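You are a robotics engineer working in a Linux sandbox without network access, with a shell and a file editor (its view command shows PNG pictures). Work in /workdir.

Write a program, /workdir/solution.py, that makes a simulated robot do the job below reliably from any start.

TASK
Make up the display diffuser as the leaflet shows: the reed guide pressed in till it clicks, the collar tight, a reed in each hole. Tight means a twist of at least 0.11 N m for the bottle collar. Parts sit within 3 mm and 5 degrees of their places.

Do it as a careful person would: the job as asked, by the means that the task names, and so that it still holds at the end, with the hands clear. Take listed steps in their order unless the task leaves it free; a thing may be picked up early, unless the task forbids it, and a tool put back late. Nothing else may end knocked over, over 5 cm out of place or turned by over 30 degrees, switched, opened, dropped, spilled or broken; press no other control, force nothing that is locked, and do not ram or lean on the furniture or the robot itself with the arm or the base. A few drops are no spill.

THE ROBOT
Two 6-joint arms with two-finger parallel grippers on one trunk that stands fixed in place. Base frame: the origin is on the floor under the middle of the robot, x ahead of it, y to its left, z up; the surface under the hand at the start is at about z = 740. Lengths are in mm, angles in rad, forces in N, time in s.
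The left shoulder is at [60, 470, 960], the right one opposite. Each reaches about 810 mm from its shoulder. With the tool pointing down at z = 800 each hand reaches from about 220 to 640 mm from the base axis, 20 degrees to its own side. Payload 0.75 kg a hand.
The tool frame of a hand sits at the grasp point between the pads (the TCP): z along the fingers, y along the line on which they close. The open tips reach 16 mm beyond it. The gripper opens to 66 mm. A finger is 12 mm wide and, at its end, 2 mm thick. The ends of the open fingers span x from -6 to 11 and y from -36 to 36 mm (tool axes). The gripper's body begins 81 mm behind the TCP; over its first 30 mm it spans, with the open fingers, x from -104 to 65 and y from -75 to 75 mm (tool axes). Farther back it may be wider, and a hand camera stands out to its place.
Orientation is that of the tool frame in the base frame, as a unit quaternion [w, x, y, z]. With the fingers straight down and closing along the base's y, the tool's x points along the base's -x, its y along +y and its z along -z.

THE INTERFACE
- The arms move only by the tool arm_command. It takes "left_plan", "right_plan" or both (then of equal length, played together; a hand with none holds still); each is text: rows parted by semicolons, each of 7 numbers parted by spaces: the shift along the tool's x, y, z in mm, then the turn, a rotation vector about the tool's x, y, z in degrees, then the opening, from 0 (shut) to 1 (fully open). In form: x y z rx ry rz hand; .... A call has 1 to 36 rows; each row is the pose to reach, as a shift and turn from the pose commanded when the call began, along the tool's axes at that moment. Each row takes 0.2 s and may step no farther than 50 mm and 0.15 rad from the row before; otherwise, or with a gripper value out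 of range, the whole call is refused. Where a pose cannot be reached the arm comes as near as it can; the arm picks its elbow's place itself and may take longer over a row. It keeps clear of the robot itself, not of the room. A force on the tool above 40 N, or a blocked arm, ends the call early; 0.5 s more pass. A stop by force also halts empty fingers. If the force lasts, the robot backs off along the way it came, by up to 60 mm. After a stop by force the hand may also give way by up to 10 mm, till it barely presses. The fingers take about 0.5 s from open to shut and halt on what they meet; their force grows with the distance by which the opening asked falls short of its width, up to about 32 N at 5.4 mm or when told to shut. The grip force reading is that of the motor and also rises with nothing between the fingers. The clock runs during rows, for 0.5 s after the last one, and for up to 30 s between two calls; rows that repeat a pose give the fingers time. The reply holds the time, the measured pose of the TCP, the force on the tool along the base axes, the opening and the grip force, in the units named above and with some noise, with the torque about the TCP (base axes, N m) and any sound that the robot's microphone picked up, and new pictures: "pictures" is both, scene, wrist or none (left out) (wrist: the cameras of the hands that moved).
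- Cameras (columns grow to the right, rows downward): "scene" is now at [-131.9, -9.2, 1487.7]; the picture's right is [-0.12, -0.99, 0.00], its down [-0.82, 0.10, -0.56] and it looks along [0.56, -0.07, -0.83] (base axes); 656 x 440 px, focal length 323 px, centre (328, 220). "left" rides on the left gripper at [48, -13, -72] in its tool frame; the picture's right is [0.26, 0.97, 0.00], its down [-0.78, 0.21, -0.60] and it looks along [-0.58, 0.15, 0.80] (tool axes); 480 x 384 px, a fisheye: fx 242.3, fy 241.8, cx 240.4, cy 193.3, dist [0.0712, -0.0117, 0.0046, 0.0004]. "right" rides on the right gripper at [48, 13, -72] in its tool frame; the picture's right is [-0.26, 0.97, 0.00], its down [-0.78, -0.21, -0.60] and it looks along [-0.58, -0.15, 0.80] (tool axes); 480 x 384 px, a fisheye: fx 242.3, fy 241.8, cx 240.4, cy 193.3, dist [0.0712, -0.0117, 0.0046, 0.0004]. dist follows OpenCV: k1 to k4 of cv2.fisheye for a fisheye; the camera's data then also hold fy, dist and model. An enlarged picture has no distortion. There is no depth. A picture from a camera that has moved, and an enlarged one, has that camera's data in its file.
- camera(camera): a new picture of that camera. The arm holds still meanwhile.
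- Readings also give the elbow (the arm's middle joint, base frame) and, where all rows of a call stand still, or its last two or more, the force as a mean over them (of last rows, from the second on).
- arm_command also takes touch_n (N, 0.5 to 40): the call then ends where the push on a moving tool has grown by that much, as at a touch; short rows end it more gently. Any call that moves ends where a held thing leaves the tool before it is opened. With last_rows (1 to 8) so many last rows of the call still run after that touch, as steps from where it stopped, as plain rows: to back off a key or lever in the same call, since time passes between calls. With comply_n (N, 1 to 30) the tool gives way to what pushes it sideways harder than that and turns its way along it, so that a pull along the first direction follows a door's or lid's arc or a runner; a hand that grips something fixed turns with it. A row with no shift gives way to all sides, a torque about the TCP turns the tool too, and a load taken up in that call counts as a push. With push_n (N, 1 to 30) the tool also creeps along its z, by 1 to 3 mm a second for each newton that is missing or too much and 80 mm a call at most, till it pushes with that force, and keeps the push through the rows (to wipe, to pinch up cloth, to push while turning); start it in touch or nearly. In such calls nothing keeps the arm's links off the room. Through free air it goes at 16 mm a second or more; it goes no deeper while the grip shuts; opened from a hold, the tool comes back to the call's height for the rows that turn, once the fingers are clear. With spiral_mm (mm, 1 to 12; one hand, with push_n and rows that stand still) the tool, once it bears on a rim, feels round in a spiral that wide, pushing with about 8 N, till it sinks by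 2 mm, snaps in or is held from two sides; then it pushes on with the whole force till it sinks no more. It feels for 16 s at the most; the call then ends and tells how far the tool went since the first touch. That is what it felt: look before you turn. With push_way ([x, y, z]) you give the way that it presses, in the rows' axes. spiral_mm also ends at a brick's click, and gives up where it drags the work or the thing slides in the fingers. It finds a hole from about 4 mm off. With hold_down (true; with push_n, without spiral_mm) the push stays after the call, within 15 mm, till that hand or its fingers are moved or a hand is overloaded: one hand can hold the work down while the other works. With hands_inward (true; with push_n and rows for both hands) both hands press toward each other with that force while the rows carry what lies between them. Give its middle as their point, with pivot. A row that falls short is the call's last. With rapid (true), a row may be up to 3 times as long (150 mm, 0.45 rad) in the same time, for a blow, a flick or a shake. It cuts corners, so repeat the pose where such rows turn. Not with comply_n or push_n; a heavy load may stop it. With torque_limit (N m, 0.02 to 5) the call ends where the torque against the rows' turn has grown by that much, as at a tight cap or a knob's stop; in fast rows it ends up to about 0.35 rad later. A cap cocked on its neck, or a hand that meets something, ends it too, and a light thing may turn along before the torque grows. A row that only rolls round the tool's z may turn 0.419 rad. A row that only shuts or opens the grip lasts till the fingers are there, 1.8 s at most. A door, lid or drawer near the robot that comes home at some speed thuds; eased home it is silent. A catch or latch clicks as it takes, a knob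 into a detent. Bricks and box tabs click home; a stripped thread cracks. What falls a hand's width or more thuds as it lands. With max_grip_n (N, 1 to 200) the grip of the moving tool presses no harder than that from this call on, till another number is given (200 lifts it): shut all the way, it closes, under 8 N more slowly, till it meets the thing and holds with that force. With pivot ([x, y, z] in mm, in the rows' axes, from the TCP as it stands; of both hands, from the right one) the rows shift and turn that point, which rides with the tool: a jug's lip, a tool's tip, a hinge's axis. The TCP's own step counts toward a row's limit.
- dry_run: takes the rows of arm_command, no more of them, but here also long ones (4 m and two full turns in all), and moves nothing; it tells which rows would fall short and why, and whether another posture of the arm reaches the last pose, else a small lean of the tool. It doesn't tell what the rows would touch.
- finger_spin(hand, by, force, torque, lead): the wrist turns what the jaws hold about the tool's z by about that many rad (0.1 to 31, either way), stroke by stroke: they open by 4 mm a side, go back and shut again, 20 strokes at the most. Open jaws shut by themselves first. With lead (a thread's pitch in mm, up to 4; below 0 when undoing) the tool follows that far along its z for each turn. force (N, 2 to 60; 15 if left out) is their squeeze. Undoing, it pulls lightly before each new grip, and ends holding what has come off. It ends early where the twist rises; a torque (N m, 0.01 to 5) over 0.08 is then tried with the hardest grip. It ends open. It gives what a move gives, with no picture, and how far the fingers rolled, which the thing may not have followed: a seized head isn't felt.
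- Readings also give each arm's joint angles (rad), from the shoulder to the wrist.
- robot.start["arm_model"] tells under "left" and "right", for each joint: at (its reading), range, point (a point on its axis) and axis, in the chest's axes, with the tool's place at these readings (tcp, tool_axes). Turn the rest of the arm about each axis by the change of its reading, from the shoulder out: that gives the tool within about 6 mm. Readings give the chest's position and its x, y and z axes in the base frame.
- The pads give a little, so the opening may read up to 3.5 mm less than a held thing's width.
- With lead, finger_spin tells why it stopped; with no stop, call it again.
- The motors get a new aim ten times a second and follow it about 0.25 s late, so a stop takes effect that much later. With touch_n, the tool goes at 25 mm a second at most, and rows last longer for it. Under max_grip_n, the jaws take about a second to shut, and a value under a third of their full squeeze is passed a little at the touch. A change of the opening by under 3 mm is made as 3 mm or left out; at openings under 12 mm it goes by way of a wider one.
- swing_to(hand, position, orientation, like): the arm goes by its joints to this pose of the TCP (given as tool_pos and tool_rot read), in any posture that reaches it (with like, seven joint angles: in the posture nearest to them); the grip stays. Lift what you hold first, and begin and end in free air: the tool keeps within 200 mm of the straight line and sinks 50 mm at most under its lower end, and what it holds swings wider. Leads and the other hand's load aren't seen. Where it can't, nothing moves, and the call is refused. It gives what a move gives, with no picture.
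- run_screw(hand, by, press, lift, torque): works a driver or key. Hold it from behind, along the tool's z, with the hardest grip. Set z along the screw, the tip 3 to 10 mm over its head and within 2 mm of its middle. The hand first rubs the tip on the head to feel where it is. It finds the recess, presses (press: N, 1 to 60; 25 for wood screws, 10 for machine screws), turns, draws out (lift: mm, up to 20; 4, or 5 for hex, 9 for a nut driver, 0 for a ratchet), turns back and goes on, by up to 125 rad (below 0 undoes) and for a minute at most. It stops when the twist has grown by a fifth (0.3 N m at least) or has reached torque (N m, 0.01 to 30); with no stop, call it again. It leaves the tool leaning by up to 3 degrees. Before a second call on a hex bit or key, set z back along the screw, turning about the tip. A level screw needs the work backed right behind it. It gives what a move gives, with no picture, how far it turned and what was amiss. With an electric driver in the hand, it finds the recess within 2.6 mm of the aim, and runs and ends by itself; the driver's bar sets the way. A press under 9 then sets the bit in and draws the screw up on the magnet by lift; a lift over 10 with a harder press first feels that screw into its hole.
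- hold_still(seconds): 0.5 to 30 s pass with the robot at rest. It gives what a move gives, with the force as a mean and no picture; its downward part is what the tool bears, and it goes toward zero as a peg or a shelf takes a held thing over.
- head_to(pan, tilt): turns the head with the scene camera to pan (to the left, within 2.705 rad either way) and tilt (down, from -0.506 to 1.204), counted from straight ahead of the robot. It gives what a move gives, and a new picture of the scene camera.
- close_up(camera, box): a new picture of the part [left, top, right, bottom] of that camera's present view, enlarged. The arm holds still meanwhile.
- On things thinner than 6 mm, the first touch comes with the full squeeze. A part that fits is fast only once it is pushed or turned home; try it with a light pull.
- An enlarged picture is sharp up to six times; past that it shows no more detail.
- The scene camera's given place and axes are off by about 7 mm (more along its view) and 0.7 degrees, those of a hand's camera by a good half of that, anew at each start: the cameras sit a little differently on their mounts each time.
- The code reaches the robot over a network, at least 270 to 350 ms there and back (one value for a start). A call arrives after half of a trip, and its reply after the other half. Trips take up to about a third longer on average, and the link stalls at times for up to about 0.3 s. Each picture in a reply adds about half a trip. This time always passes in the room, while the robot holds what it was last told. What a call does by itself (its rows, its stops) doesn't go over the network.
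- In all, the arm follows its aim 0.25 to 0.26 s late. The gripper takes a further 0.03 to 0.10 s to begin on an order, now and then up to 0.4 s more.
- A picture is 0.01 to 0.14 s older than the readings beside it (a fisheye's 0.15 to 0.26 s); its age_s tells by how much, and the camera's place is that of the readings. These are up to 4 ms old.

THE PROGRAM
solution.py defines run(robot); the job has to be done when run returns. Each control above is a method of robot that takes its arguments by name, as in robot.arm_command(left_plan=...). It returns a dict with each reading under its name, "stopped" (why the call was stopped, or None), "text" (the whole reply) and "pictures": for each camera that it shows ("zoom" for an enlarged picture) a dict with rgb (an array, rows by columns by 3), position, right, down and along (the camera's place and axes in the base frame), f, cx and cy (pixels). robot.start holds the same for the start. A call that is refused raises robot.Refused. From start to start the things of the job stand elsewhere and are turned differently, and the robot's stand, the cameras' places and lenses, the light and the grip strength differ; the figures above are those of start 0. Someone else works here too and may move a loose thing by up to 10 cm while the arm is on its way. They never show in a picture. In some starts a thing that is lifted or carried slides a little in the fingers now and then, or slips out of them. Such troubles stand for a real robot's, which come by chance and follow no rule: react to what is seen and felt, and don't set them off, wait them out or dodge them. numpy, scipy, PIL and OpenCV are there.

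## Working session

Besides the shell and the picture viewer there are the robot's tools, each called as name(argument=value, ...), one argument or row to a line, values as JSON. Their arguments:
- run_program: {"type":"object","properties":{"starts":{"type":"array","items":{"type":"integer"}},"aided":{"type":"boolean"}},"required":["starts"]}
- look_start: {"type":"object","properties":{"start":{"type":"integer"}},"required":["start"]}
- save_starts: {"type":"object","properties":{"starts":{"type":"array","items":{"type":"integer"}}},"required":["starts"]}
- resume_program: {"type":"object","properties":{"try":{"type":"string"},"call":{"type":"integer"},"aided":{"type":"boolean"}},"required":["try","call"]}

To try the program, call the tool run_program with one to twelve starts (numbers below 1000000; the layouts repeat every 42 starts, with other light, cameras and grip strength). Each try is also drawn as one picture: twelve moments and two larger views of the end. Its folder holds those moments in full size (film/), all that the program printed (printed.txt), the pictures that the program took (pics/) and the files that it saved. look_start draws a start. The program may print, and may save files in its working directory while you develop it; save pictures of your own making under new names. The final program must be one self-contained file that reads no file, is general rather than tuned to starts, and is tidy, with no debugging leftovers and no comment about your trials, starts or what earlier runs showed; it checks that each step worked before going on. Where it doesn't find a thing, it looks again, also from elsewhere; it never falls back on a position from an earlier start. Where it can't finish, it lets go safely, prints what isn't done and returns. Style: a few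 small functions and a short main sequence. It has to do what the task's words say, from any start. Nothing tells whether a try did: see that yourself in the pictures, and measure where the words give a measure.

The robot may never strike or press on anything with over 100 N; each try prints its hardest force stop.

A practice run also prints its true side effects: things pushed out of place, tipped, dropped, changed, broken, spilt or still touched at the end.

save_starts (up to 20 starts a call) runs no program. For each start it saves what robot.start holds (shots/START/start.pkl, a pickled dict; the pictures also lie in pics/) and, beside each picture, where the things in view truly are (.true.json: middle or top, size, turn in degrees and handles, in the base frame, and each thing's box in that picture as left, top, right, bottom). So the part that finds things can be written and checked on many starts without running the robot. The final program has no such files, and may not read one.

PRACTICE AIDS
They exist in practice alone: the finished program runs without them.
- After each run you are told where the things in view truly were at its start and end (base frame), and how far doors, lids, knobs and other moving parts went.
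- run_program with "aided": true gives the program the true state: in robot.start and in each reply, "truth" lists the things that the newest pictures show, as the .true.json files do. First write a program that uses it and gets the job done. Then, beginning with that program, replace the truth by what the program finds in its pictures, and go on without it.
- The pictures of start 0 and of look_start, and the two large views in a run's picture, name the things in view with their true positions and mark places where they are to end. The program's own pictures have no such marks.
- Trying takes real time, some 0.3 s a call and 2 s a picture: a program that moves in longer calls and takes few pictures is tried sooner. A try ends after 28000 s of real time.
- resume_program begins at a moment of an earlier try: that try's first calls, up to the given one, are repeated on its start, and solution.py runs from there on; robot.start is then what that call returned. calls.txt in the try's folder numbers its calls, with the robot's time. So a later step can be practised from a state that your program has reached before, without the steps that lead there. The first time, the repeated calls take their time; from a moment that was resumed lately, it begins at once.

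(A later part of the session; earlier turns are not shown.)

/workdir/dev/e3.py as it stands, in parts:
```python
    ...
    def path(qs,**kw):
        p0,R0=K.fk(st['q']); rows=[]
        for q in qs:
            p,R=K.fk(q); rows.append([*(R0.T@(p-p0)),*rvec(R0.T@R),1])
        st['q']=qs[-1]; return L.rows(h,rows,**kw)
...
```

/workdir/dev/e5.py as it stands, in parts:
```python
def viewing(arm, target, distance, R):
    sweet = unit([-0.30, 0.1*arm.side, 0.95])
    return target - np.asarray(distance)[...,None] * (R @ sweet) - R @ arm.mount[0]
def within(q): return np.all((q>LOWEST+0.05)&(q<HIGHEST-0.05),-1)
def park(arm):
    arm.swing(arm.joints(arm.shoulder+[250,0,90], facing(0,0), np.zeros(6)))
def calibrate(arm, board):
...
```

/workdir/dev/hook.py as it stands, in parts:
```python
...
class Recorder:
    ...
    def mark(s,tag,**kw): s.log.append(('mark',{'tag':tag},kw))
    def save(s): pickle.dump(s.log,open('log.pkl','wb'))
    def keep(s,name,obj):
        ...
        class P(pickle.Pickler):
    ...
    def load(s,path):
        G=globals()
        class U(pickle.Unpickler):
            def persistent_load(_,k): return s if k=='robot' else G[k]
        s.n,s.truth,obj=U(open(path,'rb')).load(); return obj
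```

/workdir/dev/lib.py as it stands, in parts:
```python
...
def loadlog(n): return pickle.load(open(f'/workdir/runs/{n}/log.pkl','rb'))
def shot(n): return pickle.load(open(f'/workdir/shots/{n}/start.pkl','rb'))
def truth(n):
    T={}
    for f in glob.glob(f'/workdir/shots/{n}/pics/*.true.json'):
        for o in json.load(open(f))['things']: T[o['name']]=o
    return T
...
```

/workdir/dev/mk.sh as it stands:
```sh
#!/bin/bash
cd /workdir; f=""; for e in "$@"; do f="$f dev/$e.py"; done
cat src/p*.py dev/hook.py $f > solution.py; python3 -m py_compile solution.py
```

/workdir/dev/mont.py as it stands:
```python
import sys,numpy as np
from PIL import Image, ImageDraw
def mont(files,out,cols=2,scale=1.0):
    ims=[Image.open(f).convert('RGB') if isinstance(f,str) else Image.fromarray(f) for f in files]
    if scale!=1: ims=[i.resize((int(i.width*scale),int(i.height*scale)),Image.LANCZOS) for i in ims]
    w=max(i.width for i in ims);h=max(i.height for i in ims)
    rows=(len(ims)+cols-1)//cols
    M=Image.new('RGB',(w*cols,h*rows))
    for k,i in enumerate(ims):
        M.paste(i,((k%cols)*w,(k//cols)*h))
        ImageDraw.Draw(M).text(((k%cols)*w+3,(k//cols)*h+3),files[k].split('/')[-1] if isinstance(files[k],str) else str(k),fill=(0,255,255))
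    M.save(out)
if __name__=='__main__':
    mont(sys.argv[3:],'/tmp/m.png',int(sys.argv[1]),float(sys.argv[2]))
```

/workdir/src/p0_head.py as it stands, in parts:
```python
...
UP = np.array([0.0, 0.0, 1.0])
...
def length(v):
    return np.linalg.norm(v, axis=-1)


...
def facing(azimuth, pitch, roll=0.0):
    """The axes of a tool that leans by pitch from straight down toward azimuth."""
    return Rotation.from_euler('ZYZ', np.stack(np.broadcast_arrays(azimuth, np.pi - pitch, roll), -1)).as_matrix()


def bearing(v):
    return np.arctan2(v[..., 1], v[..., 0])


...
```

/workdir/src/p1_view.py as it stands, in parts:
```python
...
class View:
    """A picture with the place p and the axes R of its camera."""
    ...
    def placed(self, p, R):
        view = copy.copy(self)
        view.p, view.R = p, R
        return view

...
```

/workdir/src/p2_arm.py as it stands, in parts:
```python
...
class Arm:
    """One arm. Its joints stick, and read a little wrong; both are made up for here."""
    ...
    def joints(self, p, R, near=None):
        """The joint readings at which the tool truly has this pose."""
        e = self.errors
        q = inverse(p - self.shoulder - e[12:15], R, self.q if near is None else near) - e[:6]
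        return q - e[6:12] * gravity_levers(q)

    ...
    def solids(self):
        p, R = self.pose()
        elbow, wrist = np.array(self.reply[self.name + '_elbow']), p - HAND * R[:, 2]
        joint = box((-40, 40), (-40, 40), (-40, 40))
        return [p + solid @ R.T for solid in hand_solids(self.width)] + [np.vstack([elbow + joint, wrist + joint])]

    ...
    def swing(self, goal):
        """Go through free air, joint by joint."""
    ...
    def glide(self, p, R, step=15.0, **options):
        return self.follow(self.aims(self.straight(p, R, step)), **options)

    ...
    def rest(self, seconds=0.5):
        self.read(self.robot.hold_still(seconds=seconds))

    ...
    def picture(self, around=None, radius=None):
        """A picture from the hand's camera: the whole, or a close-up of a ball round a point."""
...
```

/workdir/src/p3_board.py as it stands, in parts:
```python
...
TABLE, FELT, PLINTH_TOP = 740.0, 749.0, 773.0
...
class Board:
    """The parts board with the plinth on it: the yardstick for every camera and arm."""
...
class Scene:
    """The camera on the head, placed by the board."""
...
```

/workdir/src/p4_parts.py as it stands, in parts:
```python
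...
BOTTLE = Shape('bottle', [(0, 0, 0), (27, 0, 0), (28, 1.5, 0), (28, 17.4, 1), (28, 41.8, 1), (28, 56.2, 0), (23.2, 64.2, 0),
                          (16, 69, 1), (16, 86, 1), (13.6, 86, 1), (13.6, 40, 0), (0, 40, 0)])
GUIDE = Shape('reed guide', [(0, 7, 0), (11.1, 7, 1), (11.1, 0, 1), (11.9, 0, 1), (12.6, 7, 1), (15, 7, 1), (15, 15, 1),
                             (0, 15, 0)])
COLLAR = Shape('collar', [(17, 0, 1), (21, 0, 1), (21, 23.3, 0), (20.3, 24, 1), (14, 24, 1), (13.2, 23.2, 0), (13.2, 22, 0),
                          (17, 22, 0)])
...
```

View /tmp/m.png

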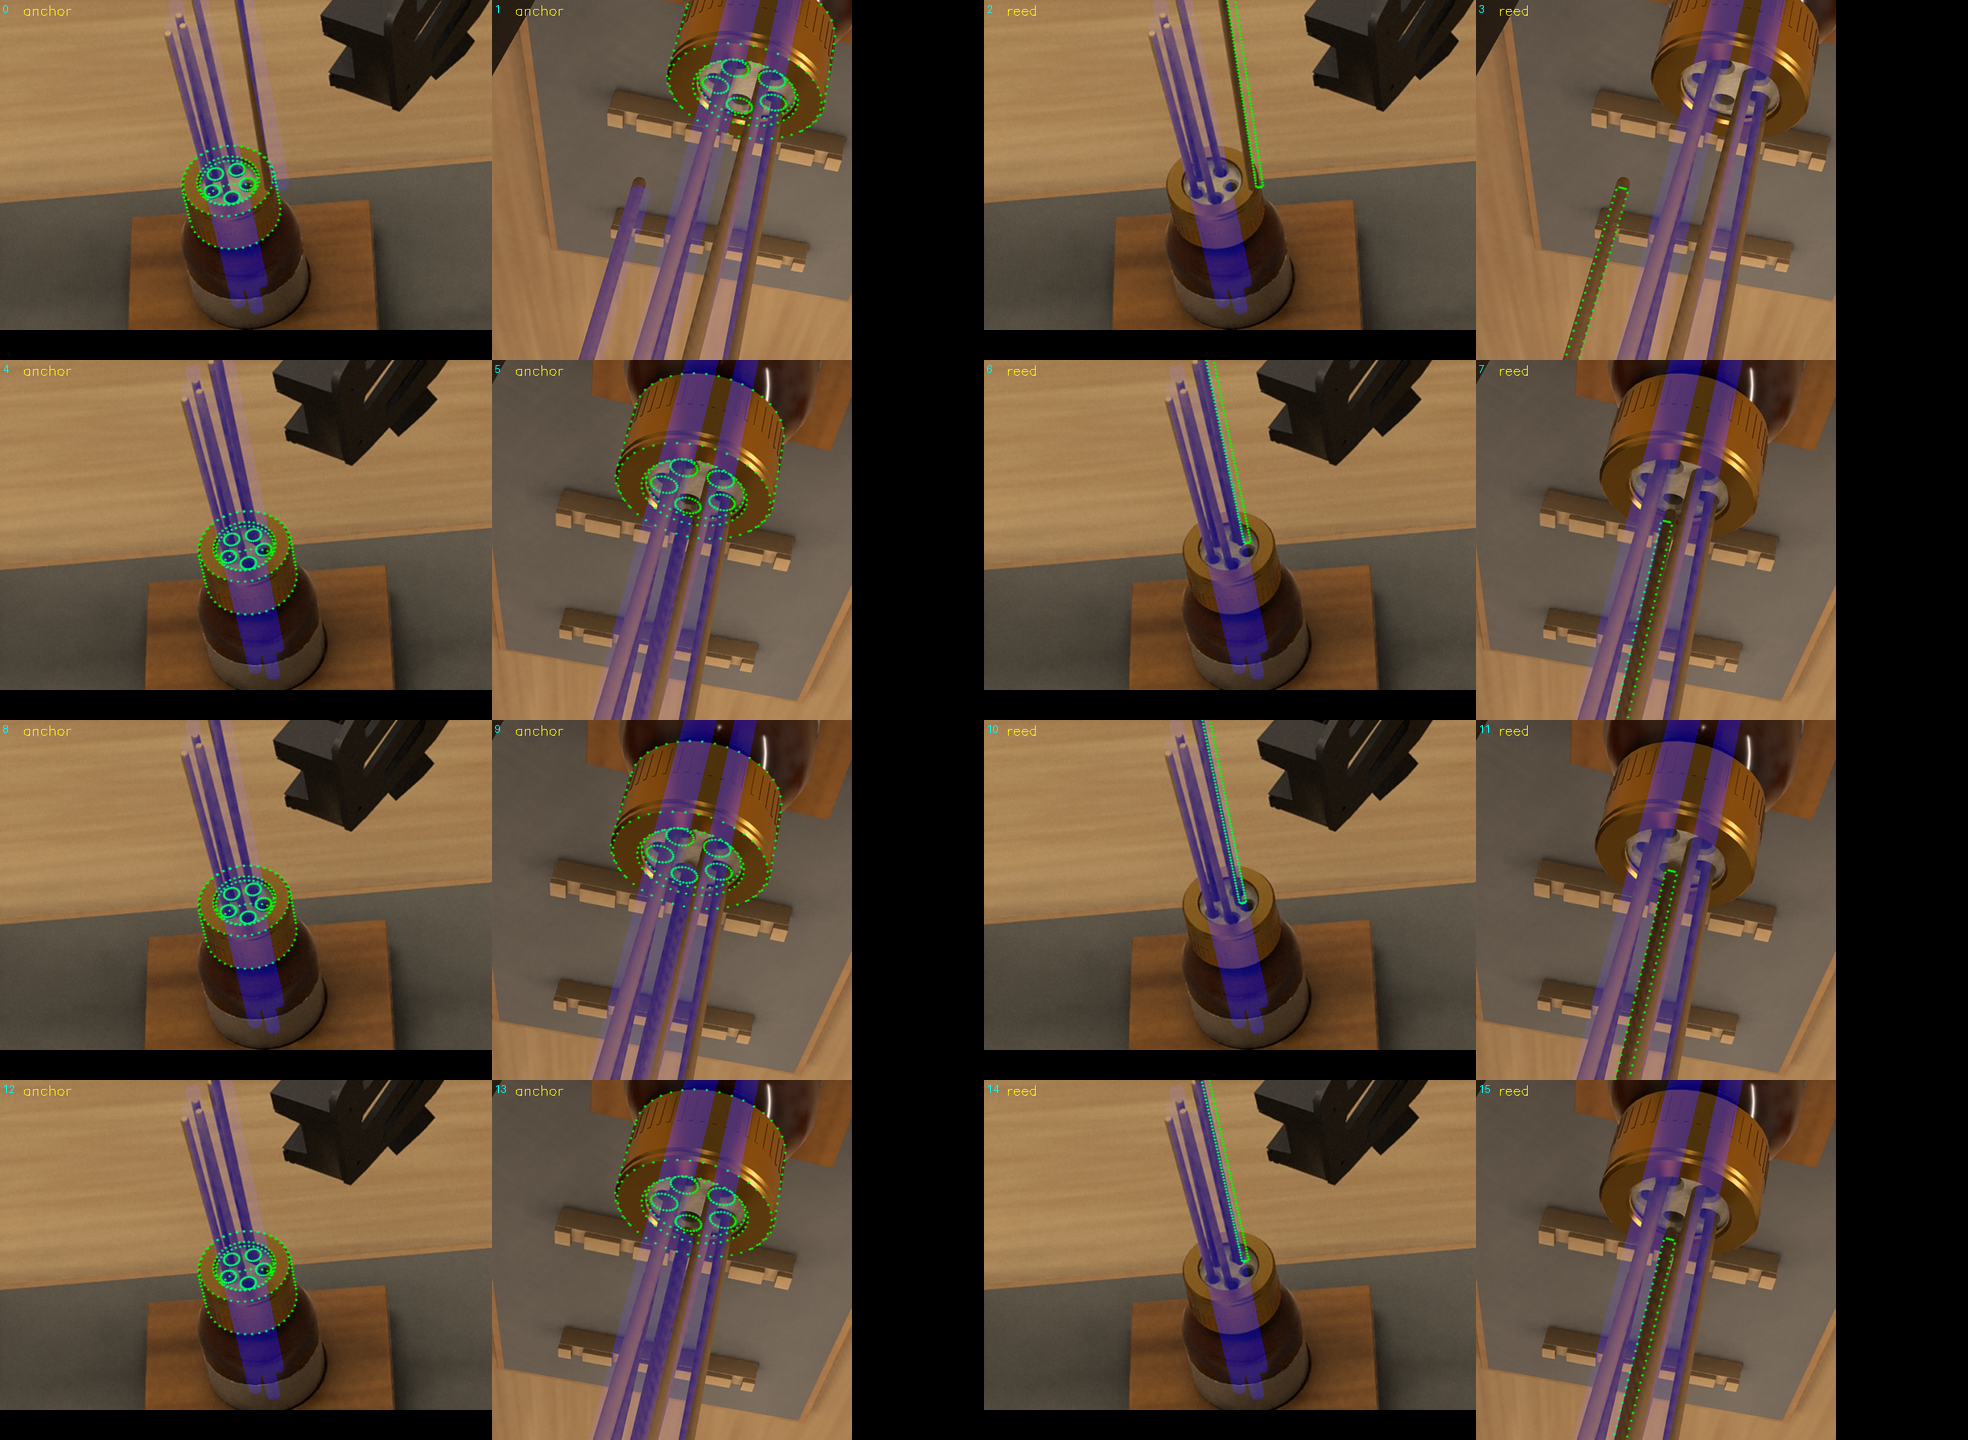

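```bash
cd /workdir; ls runs/024_start0/pics/*.png | tail -8; python3 - <<'E'
import sys; sys.path.insert(0,'dev')
from lib import *
fs=sorted(glob.glob('runs/024_start0/pics/*.png'),key=lambda f:int(f.split('/')[-1].split('_')[0]))
ims=[]
for f,box_ in ((fs[-6],(230,170,410,330)),(fs[-5],(150,60,390,270))):
    im=Image.open(f).convert('RGB').crop(box_); ims.append(np.array(im.resize((720,640),Image.BICUBIC)))
mont(ims+fs[-3:-1],'/tmp/m.png',2,1)
E
```

```text
runs/024_start0/pics/897_zoom.png
runs/024_start0/pics/898_zoom.png
runs/024_start0/pics/907_zoom.png
runs/024_start0/pics/908_zoom.png
runs/024_start0/pics/923_zoom.png
runs/024_start0/pics/928_zoom.png
runs/024_start0/pics/929_zoom.png
runs/024_start0/pics/932_zoom.png
```

View /tmp/m.png

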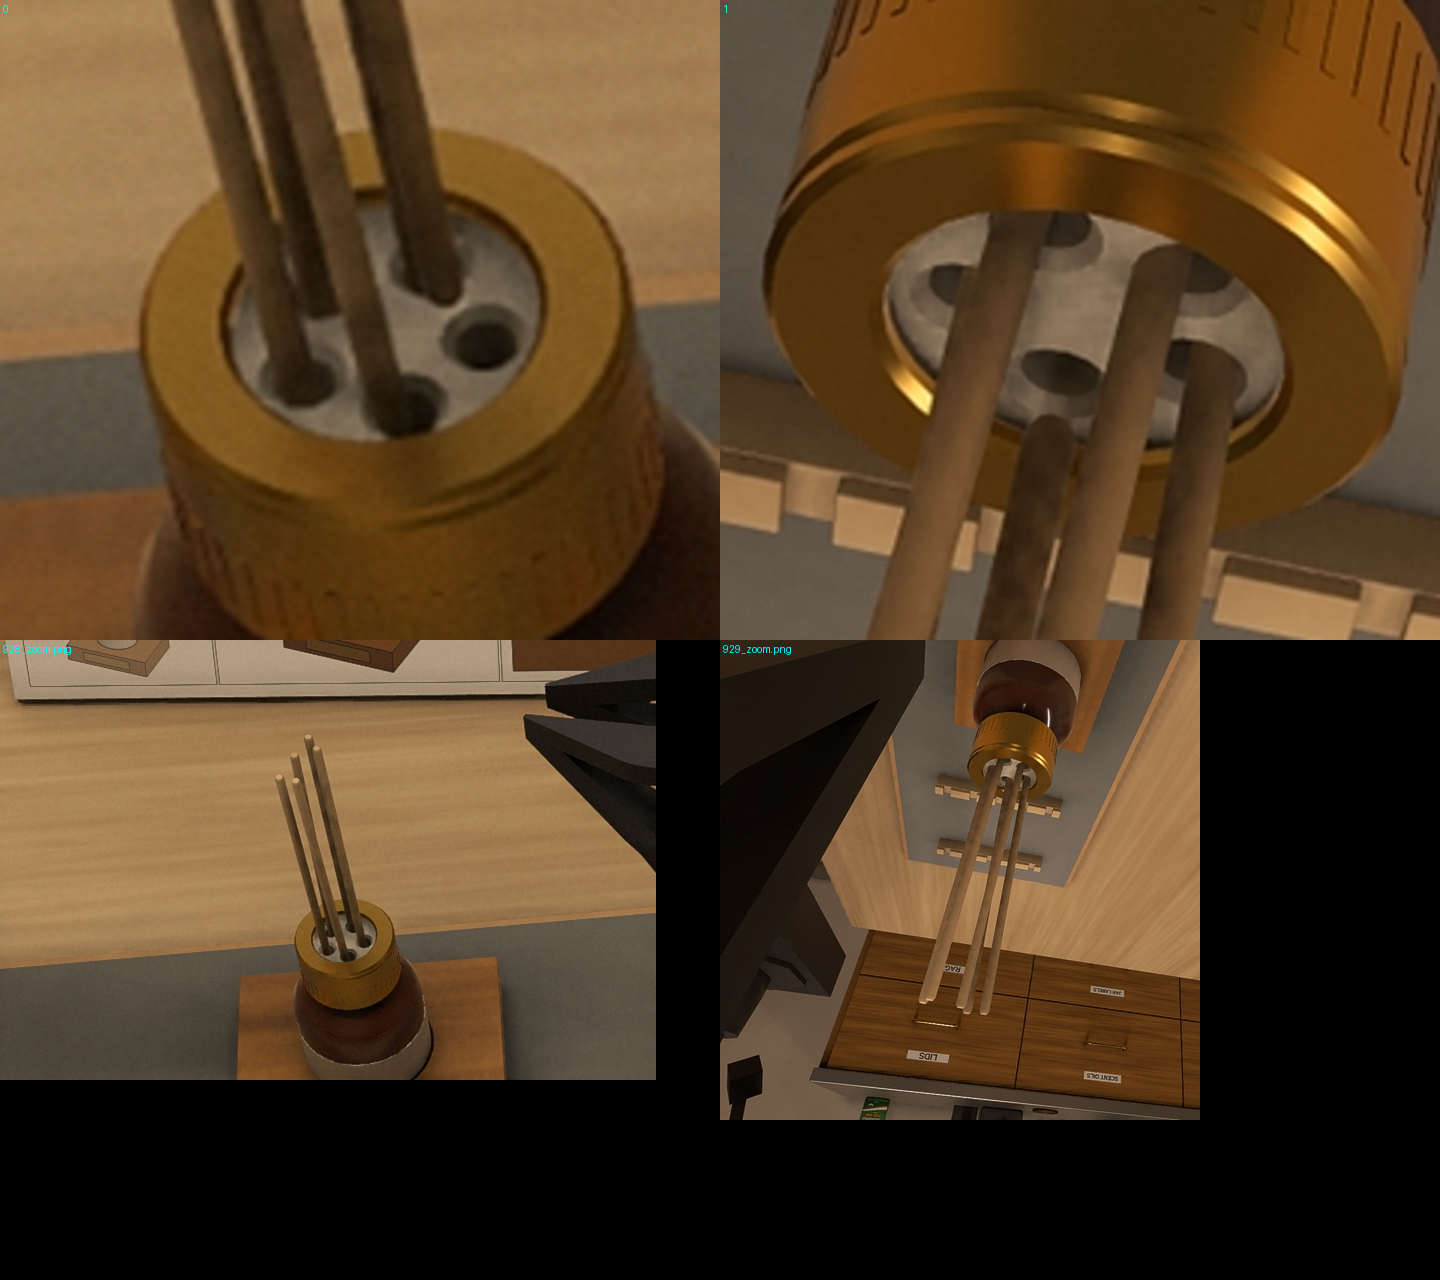

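```bash
cd /workdir; python3 - <<'E'
import sys; sys.path.insert(0,'dev')
from lib import *
for n in range(20):
    T=truth(n); B=np.array(T['diffuser parts board']['centre']); P=np.array(T['teak plinth']['centre']); s=shot(n)
    d=[length(P[:2]-[60,y]) for y in (470,-470)]
    L=T.get('diffuser leaflet')
    print(n,'B',B[:2],'pl',(P-B)[:2],T['teak plinth']['yaw'],'d %.0f %.0f'%tuple(d),'leaf',L and ((np.array(L['centre'])-B)[:2],L['yaw']),[(k.split()[-1],T[k]['centre'],T[k]['tilt']) for k in ('diffuser bottle','reed guide','bottle collar') if k in T],set(T)-{'diffuser bottle','reed guide','bottle collar','teak plinth','diffuser parts board','diffuser leaflet','diffuser reed'})
    R=[o for o in json.load(open(f'shots/{n}/pics/000_scene.true.json'))['things'] if o['name']=='diffuser reed']
    dev=[(np.array(o['centre'])-B)[:2].tolist() for o in R]
    if any(abs(y+190)>1 or abs((x+44)%22)>1 for x,y in dev): print('    reeds',dev)
for f in sorted(glob.glob('runs/*/log.pkl')):
    log=pickle.load(open(f,'rb')); last=None
    for n,kw,r in log[1:]:
        if n=='mark': continue
        if 'left the tool' in r.get('text',''): print(f,r['time'],r['stopped'],r['left_tool_pos'],[l for l in r['text'].split('\n') if 'heard' in l])
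E
```

```text
0 B [380.  50.] pl [10. 20.] -90.0 d 519 633 leaf None [('bottle', [420.0, 200.0, 792.0], 0), ('guide', [355.0, 200.0, 756.0], 0), ('collar', [411.0, 271.0, 761.0], 0)] set()
1 B [430. 100.] pl [10. 20.] -90.0 d 517 702 leaf None [('bottle', [510.0, 252.0, 792.0], 0), ('guide', [322.0, 303.0, 748.0], 5), ('collar', [406.0, 330.0, 761.0], 0)] set()
2 B [480.   0.] pl [10. 20.] -90.0 d 622 652 leaf None [('bottle', [553.0, 191.0, 792.0], 0), ('guide', [413.0, 182.0, 756.0], 0), ('collar', [429.0, 244.0, 761.0], 0)] set()
3 B [330.  50.] pl [10. 20.] -90.0 d 488 608 leaf (array([352., -97.]), -97.0) [('bottle', [406.0, 212.0, 792.0], 0), ('guide', [330.0, 189.0, 756.0], 0), ('collar', [223.0, 264.0, 758.0], 18)] set()
4 B [480.   0.] pl [10. 20.] -90.0 d 622 652 leaf None [('bottle', [559.0, 184.0, 792.0], 0), ('guide', [372.0, 178.0, 748.0], 5), ('collar', [439.0, 224.0, 761.0], 0)] set()
5 B [ 380. -150.] pl [10. 20.] -90.0 d 685 474 leaf None [('bottle', [544.0, -266.0, 768.0], 90), ('guide', [467.0, 12.0, 756.0], 0), ('collar', [482.0, 82.0, 759.0], 23)] set()
6 B [330.   0.] pl [10. 20.] -90.0 d 530 564 leaf (array([328., -79.]), -76.0) [('bottle', [445.0, 164.0, 788.0], 15), ('guide', [346.0, 123.0, 756.0], 0), ('collar', [270.0, 216.0, 761.0], 0)] set()
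7 B [ 330. -100.] pl [10. 20.] -90.0 d 617 480 leaf (array([316., -33.]), -97.0) [('bottle', [445.0, -67.0, 788.0], 15), ('guide', [243.0, -181.0, 756.0], 0), ('collar', [200.0, 127.0, 752.0], 0)] set()
8 B [330. -50.] pl [10. 20.] -90.0 d 573 522 leaf None [('bottle', [421.0, 158.0, 792.0], 0), ('guide', [468.0, -45.0, 748.0], 180), ('collar', [189.0, 170.0, 752.0], 0)] set()
9 B [ 380. -150.] pl [10. 20.] -90.0 d 685 474 leaf (array([329., -61.]), -76.0) [('bottle', [499.0, -137.0, 788.0], 13), ('guide', [520.0, 36.0, 747.0], 180), ('collar', [365.0, 89.0, 761.0], 0)] set()
10 B [ 330. -100.] pl [10. 20.] -90.0 d 617 480 leaf (array([320.,   8.]), -81.0) [('bottle', [337.0, 105.0, 792.0], 0), ('guide', [218.0, -172.0, 754.0], 71), ('collar', [218.0, 6.0, 757.0], 15)] set()
11 B [330. -50.] pl [10. 20.] -90.0 d 573 522 leaf (array([314.,  -5.]), -83.0) [('bottle', [420.0, 110.0, 792.0], 0), ('guide', [310.0, 86.0, 756.0], 0), ('collar', [330.0, 195.0, 761.0], 0)] set()
12 B [ 430. -100.] pl [10. 20.] -90.0 d 669 545 leaf None [('bottle', [548.0, -94.0, 788.0], 14), ('guide', [478.0, 76.0, 756.0], 0), ('collar', [294.0, -80.0, 752.0], 0)] set()
13 B [ 430. -100.] pl [10. 20.] -90.0 d 669 545 leaf (array([328.,  -3.]), -86.0) [('bottle', [480.0, 100.0, 792.0], 0), ('guide', [540.0, -10.0, 747.0], 0), ('collar', [397.0, 141.0, 761.0], 0)] set()
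14 B [480.  50.] pl [10. 20.] -90.0 d 587 690 leaf None [('bottle', [557.0, 217.0, 792.0], 0), ('guide', [595.0, -31.0, 754.0], 90), ('collar', [333.0, 300.0, 752.0], 0)] set()
15 B [330. 100.] pl [10. 20.] -90.0 d 448 653 leaf (array([352.,  -1.]), -110.0) [('bottle', [445.0, -8.0, 788.0], 15), ('guide', [240.0, 25.0, 756.0], 0), ('collar', [199.0, 187.0, 752.0], 0)] set()
16 B [380.  50.] pl [10. 20.] -90.0 d 519 633 leaf (array([348., -99.]), -75.0) [('bottle', [495.0, 244.0, 788.0], 16), ('guide', [418.0, 252.0, 756.0], 0), ('collar', [335.0, 264.0, 761.0], 0)] set()
17 B [ 380. -100.] pl [10. 20.] -90.0 d 641 511 leaf None [('bottle', [421.0, 77.0, 792.0], 0), ('guide', [297.0, -200.0, 756.0], 0), ('collar', [300.0, 131.0, 761.0], 0)] set()
18 B [ 330. -100.] pl [10. 20.] -90.0 d 617 480 leaf (array([326., -37.]), -91.0) [('bottle', [413.0, 77.0, 792.0], 0), ('guide', [321.0, 81.0, 756.0], 0), ('collar', [431.0, 158.0, 760.0], 24)] set()
19 B [380. -50.] pl [10. 20.] -90.0 d 599 550 leaf (array([338., -56.]), -77.0) [('bottle', [420.0, 100.0, 792.0], 0), ('guide', [348.0, 130.0, 756.0], 0), ('collar', [441.0, 190.0, 761.0], 0)] set()
runs/008_start0/log.pkl 157.3 stopped in row 1 (left hand): the held thing left the tool; the commanded pose is now the measured one [423.3, 202.7, 871.5] []
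```

```bash
cd /workdir; cat > dev/e14.py <<'E'
def shoot(robot,cam,tag,c=None,r=None):
    v=cam.picture(c,r); robot.mark('view',kind=tag,index=len(robot.log)-1,p=v.p,R=v.R,cam=getattr(cam,'name','scene'),solids=cam.solids() if hasattr(cam,'solids') else []); return v
def run(robot):
    robot=Recorder(robot); t0=time.time()
    try:
        arms={h:Arm(robot,h) for h in('left','right')}
        for a in arms.values(): park(a)
        scene=Scene(robot); b=scene.board; B=np.array(robot.truth['diffuser parts board']['centre'][:2]); print('board',b.centre[:2]-B)
        shoot(robot,scene,'whole'); robot.mark('board',centre=b.centre,R=b.R)
        for y in (-300,0,300): shoot(robot,scene,'tile',np.array([420,y,TABLE]),230)
        for a in arms.values():
            calibrate(a,b)
            R=facing(-a.side*np.pi/2,0); a.swing(a.joints(np.array([280,a.side*280,960]),R,np.zeros(6))); a.rest(); shoot(robot,a,'strip'); park(a)
        robot.keep('cal',(arms,scene))
        for S,name in ((BOTTLE,'diffuser bottle'),(GUIDE,'reed guide'),(COLLAR,'bottle collar')):
            c=np.array(robot.truth[name]['centre']); rad=1.5*np.hypot(S.radius,S.height/2)+10; shoot(robot,scene,S.name,c,rad)
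            a=min(arms.values(),key=lambda a:length(a.shoulder-c))
            for pitch in (0,.2,.4):
                R=facing(bearing(c-a.shoulder),pitch); p=viewing(a,c,170+S.height/2,R); q=a.joints(p,R,np.zeros(6))
                if within(q) and q[2]>0.7: break
            print(name,c,p,q); a.swing(a.joints(p+60*UP,R,np.zeros(6))); a.glide(p,R); a.rest(); shoot(robot,a,S.name+' whole'); shoot(robot,a,S.name,c,rad); a.glide(p+60*UP,R); park(a)
        robot.mark('truth',truth=robot.truth); print('real',time.time()-t0)
    finally: robot.save()
E
bash dev/mk.sh e5 util e14
```

```text
(no output)
```

run_program(
  starts=[8,5,10,14,9,7],
  aided=true,
)

```text
start 8: the program ran to its end; ended at 130 s after 90 calls; force stops 0; side effects: none; picture: runs/025_start8/film.png
truly, at the start (base frame, mm): diffuser bottle middle [421.0, 158.0, 792.0], turned -121.0 degrees; diffuser reed middle [286.0, -240.0, 762.0], turned -180.0 degrees; diffuser reed middle [308.0, -240.0, 762.0], turned -180.0 degrees; diffuser reed middle [330.0, -240.0, 762.0], turned -180.0 degrees; diffuser reed middle [352.0, -240.0, 762.0], turned -180.0 degrees; diffuser reed middle [374.0, -240.0, 762.0], turned -180.0 degrees; reed guide middle [468.0, -45.0, 748.0], turned -30.0 degrees; bottle collar middle [189.0, 170.0, 752.0], turned -91.0 degrees; teak plinth middle [340.0, -30.0, 761.0], turned -90.0 degrees; diffuser parts board middle [330.0, -50.0, 751.0], turned -90.0 degrees
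truly, at the end (base frame, mm): diffuser bottle middle [421.0, 158.0, 792.0], turned -121.0 degrees; diffuser reed middle [286.0, -240.0, 762.0], turned -180.0 degrees; diffuser reed middle [308.0, -240.0, 762.0], turned -180.0 degrees; diffuser reed middle [330.0, -240.0, 762.0], turned -180.0 degrees; diffuser reed middle [352.0, -240.0, 762.0], turned -180.0 degrees; diffuser reed middle [374.0, -240.0, 762.0], turned -180.0 degrees; reed guide middle [468.0, -45.0, 748.0], turned -30.0 degrees; bottle collar middle [189.0, 170.0, 752.0], turned -91.0 degrees
board [ 4. 12.]
72
[-1.22  0.09 -0.99  5.11 -2.03  2.36 -0.    0.28  1.15  0.05 -0.15  0.  ] [-4.11  5.47 -0.59  4.4   1.92 -4.67] [-0.19 -0.3   0.06]
72
[-0.38  0.03  0.03  1.    0.62 -7.37  0.    0.17 -0.07  0.03  0.12  0.  ] [ 6.07 10.7   1.37 -9.26  1.88  7.8 ] [ 0.1   0.22 -0.19]
KEPT cal at call 66 t 94.7
diffuser bottle [421. 158. 792.] [404.15 161.29 921.4 ] [-0.71  0.43  1.42 -0.09  1.32 -0.06]
reed guide [468. -45. 748.] [461.79 -45.42 843.65] [ 0.81  0.93  0.8  -0.02  1.4   0.13]
bottle collar [189. 170. 752.] [181.79 173.01 851.99] [-1.16  0.14  2.15 -0.09  0.89 -0.05]
real 87.29718708992004

start 5: the program ran to its end; ended at 122 s after 90 calls; force stops 0; side effects: none; picture: runs/025_start5/film.png
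truly, at the start (base frame, mm): diffuser bottle middle [544.0, -266.0, 768.0], turned 97.0 degrees; diffuser reed middle [336.0, -340.0, 762.0], turned 180.0 degrees; diffuser reed middle [358.0, -340.0, 762.0], turned 180.0 degrees; diffuser reed middle [380.0, -340.0, 762.0], turned 180.0 degrees; diffuser reed middle [402.0, -340.0, 762.0], turned 180.0 degrees; diffuser reed middle [424.0, -340.0, 762.0], turned 180.0 degrees; reed guide middle [467.0, 12.0, 756.0], turned 110.0 degrees; bottle collar middle [482.0, 82.0, 759.0], turned 159.0 degrees; teak plinth middle [390.0, -130.0, 761.0], turned -90.0 degrees; diffuser parts board middle [380.0, -150.0, 751.0], turned -90.0 degrees
truly, at the end (base frame, mm): diffuser bottle middle [544.0, -266.0, 768.0], turned 97.0 degrees; diffuser reed middle [336.0, -340.0, 762.0], turned 180.0 degrees; diffuser reed middle [358.0, -340.0, 762.0], turned 180.0 degrees; diffuser reed middle [380.0, -340.0, 762.0], turned 180.0 degrees; diffuser reed middle [402.0, -340.0, 762.0], turned 180.0 degrees; diffuser reed middle [424.0, -340.0, 762.0], turned 180.0 degrees; reed guide middle [467.0, 12.0, 756.0], turned 110.0 degrees; bottle collar middle [482.0, 82.0, 759.0], turned 159.0 degrees
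board [-6.  8.]
45
[ 0.48 -0.33 -0.23 -0.75 -0.29  2.42 -0.    0.31 -0.25 -0.1  -0.02 -0.  ] [-11.22   7.08  -2.05  -2.7   -2.17   7.01] [ 0.07 -0.31  0.11]
108
[ 0.26  0.14 -0.14 -0.44 -2.    2.03 -0.   -0.14  0.12  0.08 -0.16 -0.  ] [-12.4    7.94  -0.32  -4.04   1.7   -0.49] [ 0.16 -0.2   0.06]
KEPT cal at call 66 t 90.0
diffuser bottle [ 544. -266.  768.] [ 527.01 -264.85  897.31] [ 0.39  0.64  1.16  0.01  1.38 -0.04]
reed guide [467.  12. 756.] [448.11  25.94 849.32] [-0.85  0.88  0.9   0.01  1.18 -0.04]
bottle collar [482.  82. 759.] [459.9   95.11 856.23] [-0.76  0.7   1.22  0.01  1.04 -0.05]
real 83.14275479316711

start 10: the program ran to its end; ended at 124 s after 90 calls; force stops 0; side effects: none; picture: runs/025_start10/film.png
truly, at the start (base frame, mm): diffuser bottle middle [337.0, 105.0, 792.0], turned -94.0 degrees; diffuser reed middle [286.0, -290.0, 762.0], turned -180.0 degrees; diffuser reed middle [308.0, -290.0, 762.0], turned -180.0 degrees; diffuser reed middle [330.0, -290.0, 762.0], turned -180.0 degrees; diffuser reed middle [352.0, -290.0, 762.0], turned -180.0 degrees; diffuser reed middle [374.0, -290.0, 762.0], turned -180.0 degrees; reed guide middle [218.0, -172.0, 754.0], turned -146.0 degrees; bottle collar middle [218.0, 6.0, 757.0], turned -46.0 degrees; teak plinth middle [340.0, -80.0, 761.0], turned -90.0 degrees; diffuser parts board middle [330.0, -100.0, 751.0], turned -90.0 degrees; diffuser leaflet middle [650.0, -92.0, 873.0], turned -81.0 degrees
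truly, at the end (base frame, mm): diffuser bottle middle [337.0, 105.0, 792.0], turned -94.0 degrees; diffuser reed middle [286.0, -290.0, 762.0], turned -180.0 degrees; diffuser reed middle [308.0, -290.0, 762.0], turned -180.0 degrees; diffuser reed middle [330.0, -290.0, 762.0], turned -180.0 degrees; diffuser reed middle [352.0, -290.0, 762.0], turned -180.0 degrees; diffuser reed middle [374.0, -290.0, 762.0], turned -180.0 degrees; reed guide middle [218.0, -172.0, 754.0], turned -146.0 degrees; bottle collar middle [218.0, 6.0, 757.0], turned -46.0 degrees
board [ 0. 14.]
46
[-0.06 -0.19 -0.02  0.83 -1.64 -0.83  0.    0.34  0.28  0.   -0.15 -0.  ] [-6.5  11.85  1.05 -4.11  0.92  1.19] [ 0.25  0.12 -0.03]
95
[-0.82 -0.   -0.07  2.49 -1.59  1.24 -0.    0.    0.05 -0.21 -0.02  0.  ] [-6.36 11.77 -0.45 -3.94 -0.08 -1.81] [-0.24 -0.11  0.04]
KEPT cal at call 66 t 89.9
diffuser bottle [337. 105. 792.] [320.14 111.49 921.47] [-0.95  0.4   1.48 -0.01  1.28 -0.01]
reed guide [ 218. -172.  754.] [ 211.32 -174.46  849.68] [ 1.08  0.14  2.16 -0.04  0.87 -0.04]
bottle collar [218.   6. 757.] [209.98   9.69 857.05] [-1.25  0.61  1.35 -0.01  1.2   0.01]
real 84.31158137321472

start 14: the program ran to its end; ended at 125 s after 90 calls; force stops 0; side effects: none; picture: runs/025_start14/film.png
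truly, at the start (base frame, mm): diffuser bottle middle [557.0, 217.0, 792.0], turned -102.0 degrees; diffuser reed middle [436.0, -140.0, 762.0], turned 180.0 degrees; diffuser reed middle [458.0, -140.0, 762.0], turned 180.0 degrees; diffuser reed middle [480.0, -140.0, 762.0], turned 180.0 degrees; diffuser reed middle [502.0, -140.0, 762.0], turned 180.0 degrees; diffuser reed middle [524.0, -140.0, 762.0], turned 180.0 degrees; reed guide middle [595.0, -31.0, 754.0], turned -80.0 degrees; bottle collar middle [333.0, 300.0, 752.0], turned 119.0 degrees; teak plinth middle [490.0, 70.0, 761.0], turned -90.0 degrees; diffuser parts board middle [480.0, 50.0, 751.0], turned -90.0 degrees
truly, at the end (base frame, mm): diffuser bottle middle [557.0, 217.0, 792.0], turned -102.0 degrees; diffuser reed middle [436.0, -140.0, 762.0], turned 180.0 degrees; diffuser reed middle [458.0, -140.0, 762.0], turned 180.0 degrees; diffuser reed middle [480.0, -140.0, 762.0], turned 180.0 degrees; diffuser reed middle [502.0, -140.0, 762.0], turned 180.0 degrees; diffuser reed middle [524.0, -140.0, 762.0], turned 180.0 degrees; reed guide middle [595.0, -31.0, 754.0], turned -80.0 degrees; bottle collar middle [333.0, 300.0, 752.0], turned 119.0 degrees
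board [-10.   4.]
81
[ 0.07 -0.87  0.97 -1.5   0.81 -2.28  0.    0.25 -0.57  0.49  0.13 -0.  ] [-2.4   8.01  2.1  -3.16 -2.08 -0.68] [ 0.04 -0.32 -0.06]
37
[-1.83 -0.74  0.43  4.99 -1.14 -0.45  0.    0.17  0.06  0.2   0.17 -0.  ] [-12.49   1.62   1.26   3.66   3.    -2.11] [ 0.3   0.03 -0.03]
KEPT cal at call 66 t 91.5
diffuser bottle [557. 217. 792.] [540.45 215.74 921.54] [-0.5   0.77  0.86  0.03  1.5   0.01]
reed guide [595. -31. 754.] [560.3  -53.93 839.98] [ 0.71  1.02  0.71 -0.08  1.03 -0.  ]
bottle collar [333. 300. 752.] [325.92 297.89 852.12] [-0.59  0.15  2.15  0.03  0.83  0.01]
real 84.74907112121582

start 9: the program ran to its end; ended at 125 s after 90 calls; force stops 0; side effects: none; picture: runs/025_start9/film.png
truly, at the start (base frame, mm): diffuser bottle middle [499.0, -137.0, 788.0], turned 144.0 degrees; diffuser reed middle [336.0, -340.0, 762.0], turned -180.0 degrees; diffuser reed middle [358.0, -340.0, 762.0], turned -180.0 degrees; diffuser reed middle [380.0, -340.0, 762.0], turned -180.0 degrees; diffuser reed middle [402.0, -340.0, 762.0], turned -180.0 degrees; diffuser reed middle [424.0, -340.0, 762.0], turned -180.0 degrees; reed guide middle [520.0, 36.0, 747.0], turned 104.0 degrees; bottle collar middle [365.0, 89.0, 761.0], turned -77.0 degrees; teak plinth middle [390.0, -130.0, 761.0], turned -90.0 degrees; diffuser parts board middle [380.0, -150.0, 751.0], turned -90.0 degrees; diffuser leaflet middle [709.0, -211.0, 873.0], turned -76.0 degrees
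truly, at the end (base frame, mm): diffuser bottle middle [499.0, -137.0, 788.0], turned 144.0 degrees; diffuser reed middle [336.0, -340.0, 762.0], turned -180.0 degrees; diffuser reed middle [358.0, -340.0, 762.0], turned -180.0 degrees; diffuser reed middle [380.0, -340.0, 762.0], turned -180.0 degrees; diffuser reed middle [402.0, -340.0, 762.0], turned -180.0 degrees; diffuser reed middle [424.0, -340.0, 762.0], turned -180.0 degrees; reed guide middle [520.0, 36.0, 747.0], turned 104.0 degrees; bottle collar middle [365.0, 89.0, 761.0], turned -77.0 degrees; diffuser parts board middle [380.0, -150.0, 751.0], turned -90.0 degrees
board [-6.  4.]
45
[-0.59 -0.27  0.1   1.91  1.14 -1.61 -0.    0.08 -0.05  0.19  0.07 -0.  ] [-2.3   2.47 -0.04  2.83 -2.75 -3.86] [ 0.1   0.09 -0.05]
108
[ 0.22 -0.15  0.16  0.01  0.67 -0.87 -0.   -0.08 -0.36  0.24  0.03  0.  ] [-3.77  2.89 -0.79 -1.49 -1.34 -6.1 ] [-0.16  0.07 -0.03]
KEPT cal at call 66 t 91.5
diffuser bottle [ 499. -137.  788.] [ 482.27 -140.15  917.38] [ 0.65  0.7   0.98 -0.    1.45  0.02]
reed guide [520.  36. 747.] [499.38  47.68 840.22] [-0.76  0.95  0.8  -0.03  1.18  0.02]
bottle collar [365.  89. 761.] [356.87  89.39 861.2 ] [-0.9   0.57  1.42 -0.03  1.14  0.02]
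real 82.53552269935608

start 7: the program ran to its end; ended at 126 s after 90 calls; force stops 0; side effects: none; picture: runs/025_start7/film.png
truly, at the start (base frame, mm): diffuser bottle middle [445.0, -67.0, 788.0], turned 100.0 degrees; diffuser reed middle [286.0, -290.0, 762.0], turned 180.0 degrees; diffuser reed middle [308.0, -290.0, 762.0], turned 180.0 degrees; diffuser reed middle [330.0, -290.0, 762.0], turned 180.0 degrees; diffuser reed middle [352.0, -290.0, 762.0], turned 180.0 degrees; diffuser reed middle [374.0, -290.0, 762.0], turned 180.0 degrees; reed guide middle [243.0, -181.0, 756.0], turned 2.0 degrees; bottle collar middle [200.0, 127.0, 752.0], turned -98.0 degrees; teak plinth middle [340.0, -80.0, 761.0], turned -90.0 degrees; diffuser parts board middle [330.0, -100.0, 751.0], turned -90.0 degrees; diffuser leaflet middle [646.0, -133.0, 873.0], turned -97.0 degrees
truly, at the end (base frame, mm): diffuser bottle middle [445.0, -67.0, 788.0], turned 100.0 degrees; diffuser reed middle [286.0, -290.0, 762.0], turned 180.0 degrees; diffuser reed middle [308.0, -290.0, 762.0], turned 180.0 degrees; diffuser reed middle [330.0, -290.0, 762.0], turned 180.0 degrees; diffuser reed middle [352.0, -290.0, 762.0], turned 180.0 degrees; diffuser reed middle [374.0, -290.0, 762.0], turned 180.0 degrees; reed guide middle [243.0, -181.0, 756.0], turned 2.0 degrees; bottle collar middle [200.0, 127.0, 752.0], turned -98.0 degrees
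board [ -4. -14.]
42
[ 0.14 -0.02  0.25  0.84 -1.52  3.49 -0.    0.13 -0.13  0.12  0.26 -0.  ] [-11.11 -15.78   0.69   2.53   1.95   3.34] [-0.04 -0.27  0.09]
96
[-0.04 -0.31  0.3   0.57  0.94  1.38  0.    0.03 -0.18  0.28 -0.22 -0.  ] [  0.   -14.41  -0.29  -2.39  -0.43   3.78] [0.08 0.21 0.05]
KEPT cal at call 66 t 90.2
diffuser bottle [445. -67. 788.] [428.84 -72.41 917.31] [ 0.84  0.79  0.84 -0.01  1.51  0.01]
reed guide [ 243. -181.  756.] [ 236.9  -182.4   851.63] [ 1.04  0.21  2.05 -0.01  0.87  0.01]
bottle collar [200. 127. 752.] [193.79 129.98 851.99] [-1.15  0.21  2.03 -0.01  0.91 -0.03]
real 86.56856060028076
```

```bash
cd /workdir; cat >> dev/lib.py <<'E'
def views_of(run):
    log=loadlog(run); out=[]; T=None; B=None
    for n,kw,r in log:
        if n=='mark' and kw['tag']=='view':
            v=View(list(log[r['index']][2]['pictures'].values())[0]).placed(r['p'],r['R']); v.kind=r['kind']; v.cam=r['cam']; v.solids=r['solids']; out.append(v)
        if n=='mark' and kw['tag']=='truth': T=r['truth']
        if n=='mark' and kw['tag']=='board': B=r
    b=Board(B['centre'][:2],np.arctan2(B['R'][1,0],B['R'][0,0])); shift=np.r_[b.centre[:2]-T['diffuser parts board']['centre'][:2],0]
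    return out,T,b,shift
E
python3 - <<'E'
import sys; sys.path.insert(0,'dev')
from lib import *
ims=[]
for s in (8,10):
    V,T,b,sh=views_of(f'025_start{s}')
    ims+=[v.rgb for v in V if v.kind in('whole','tile','strip')]
mont(ims,'/tmp/m.png',3,1)
E
```

```text
(no output)
```

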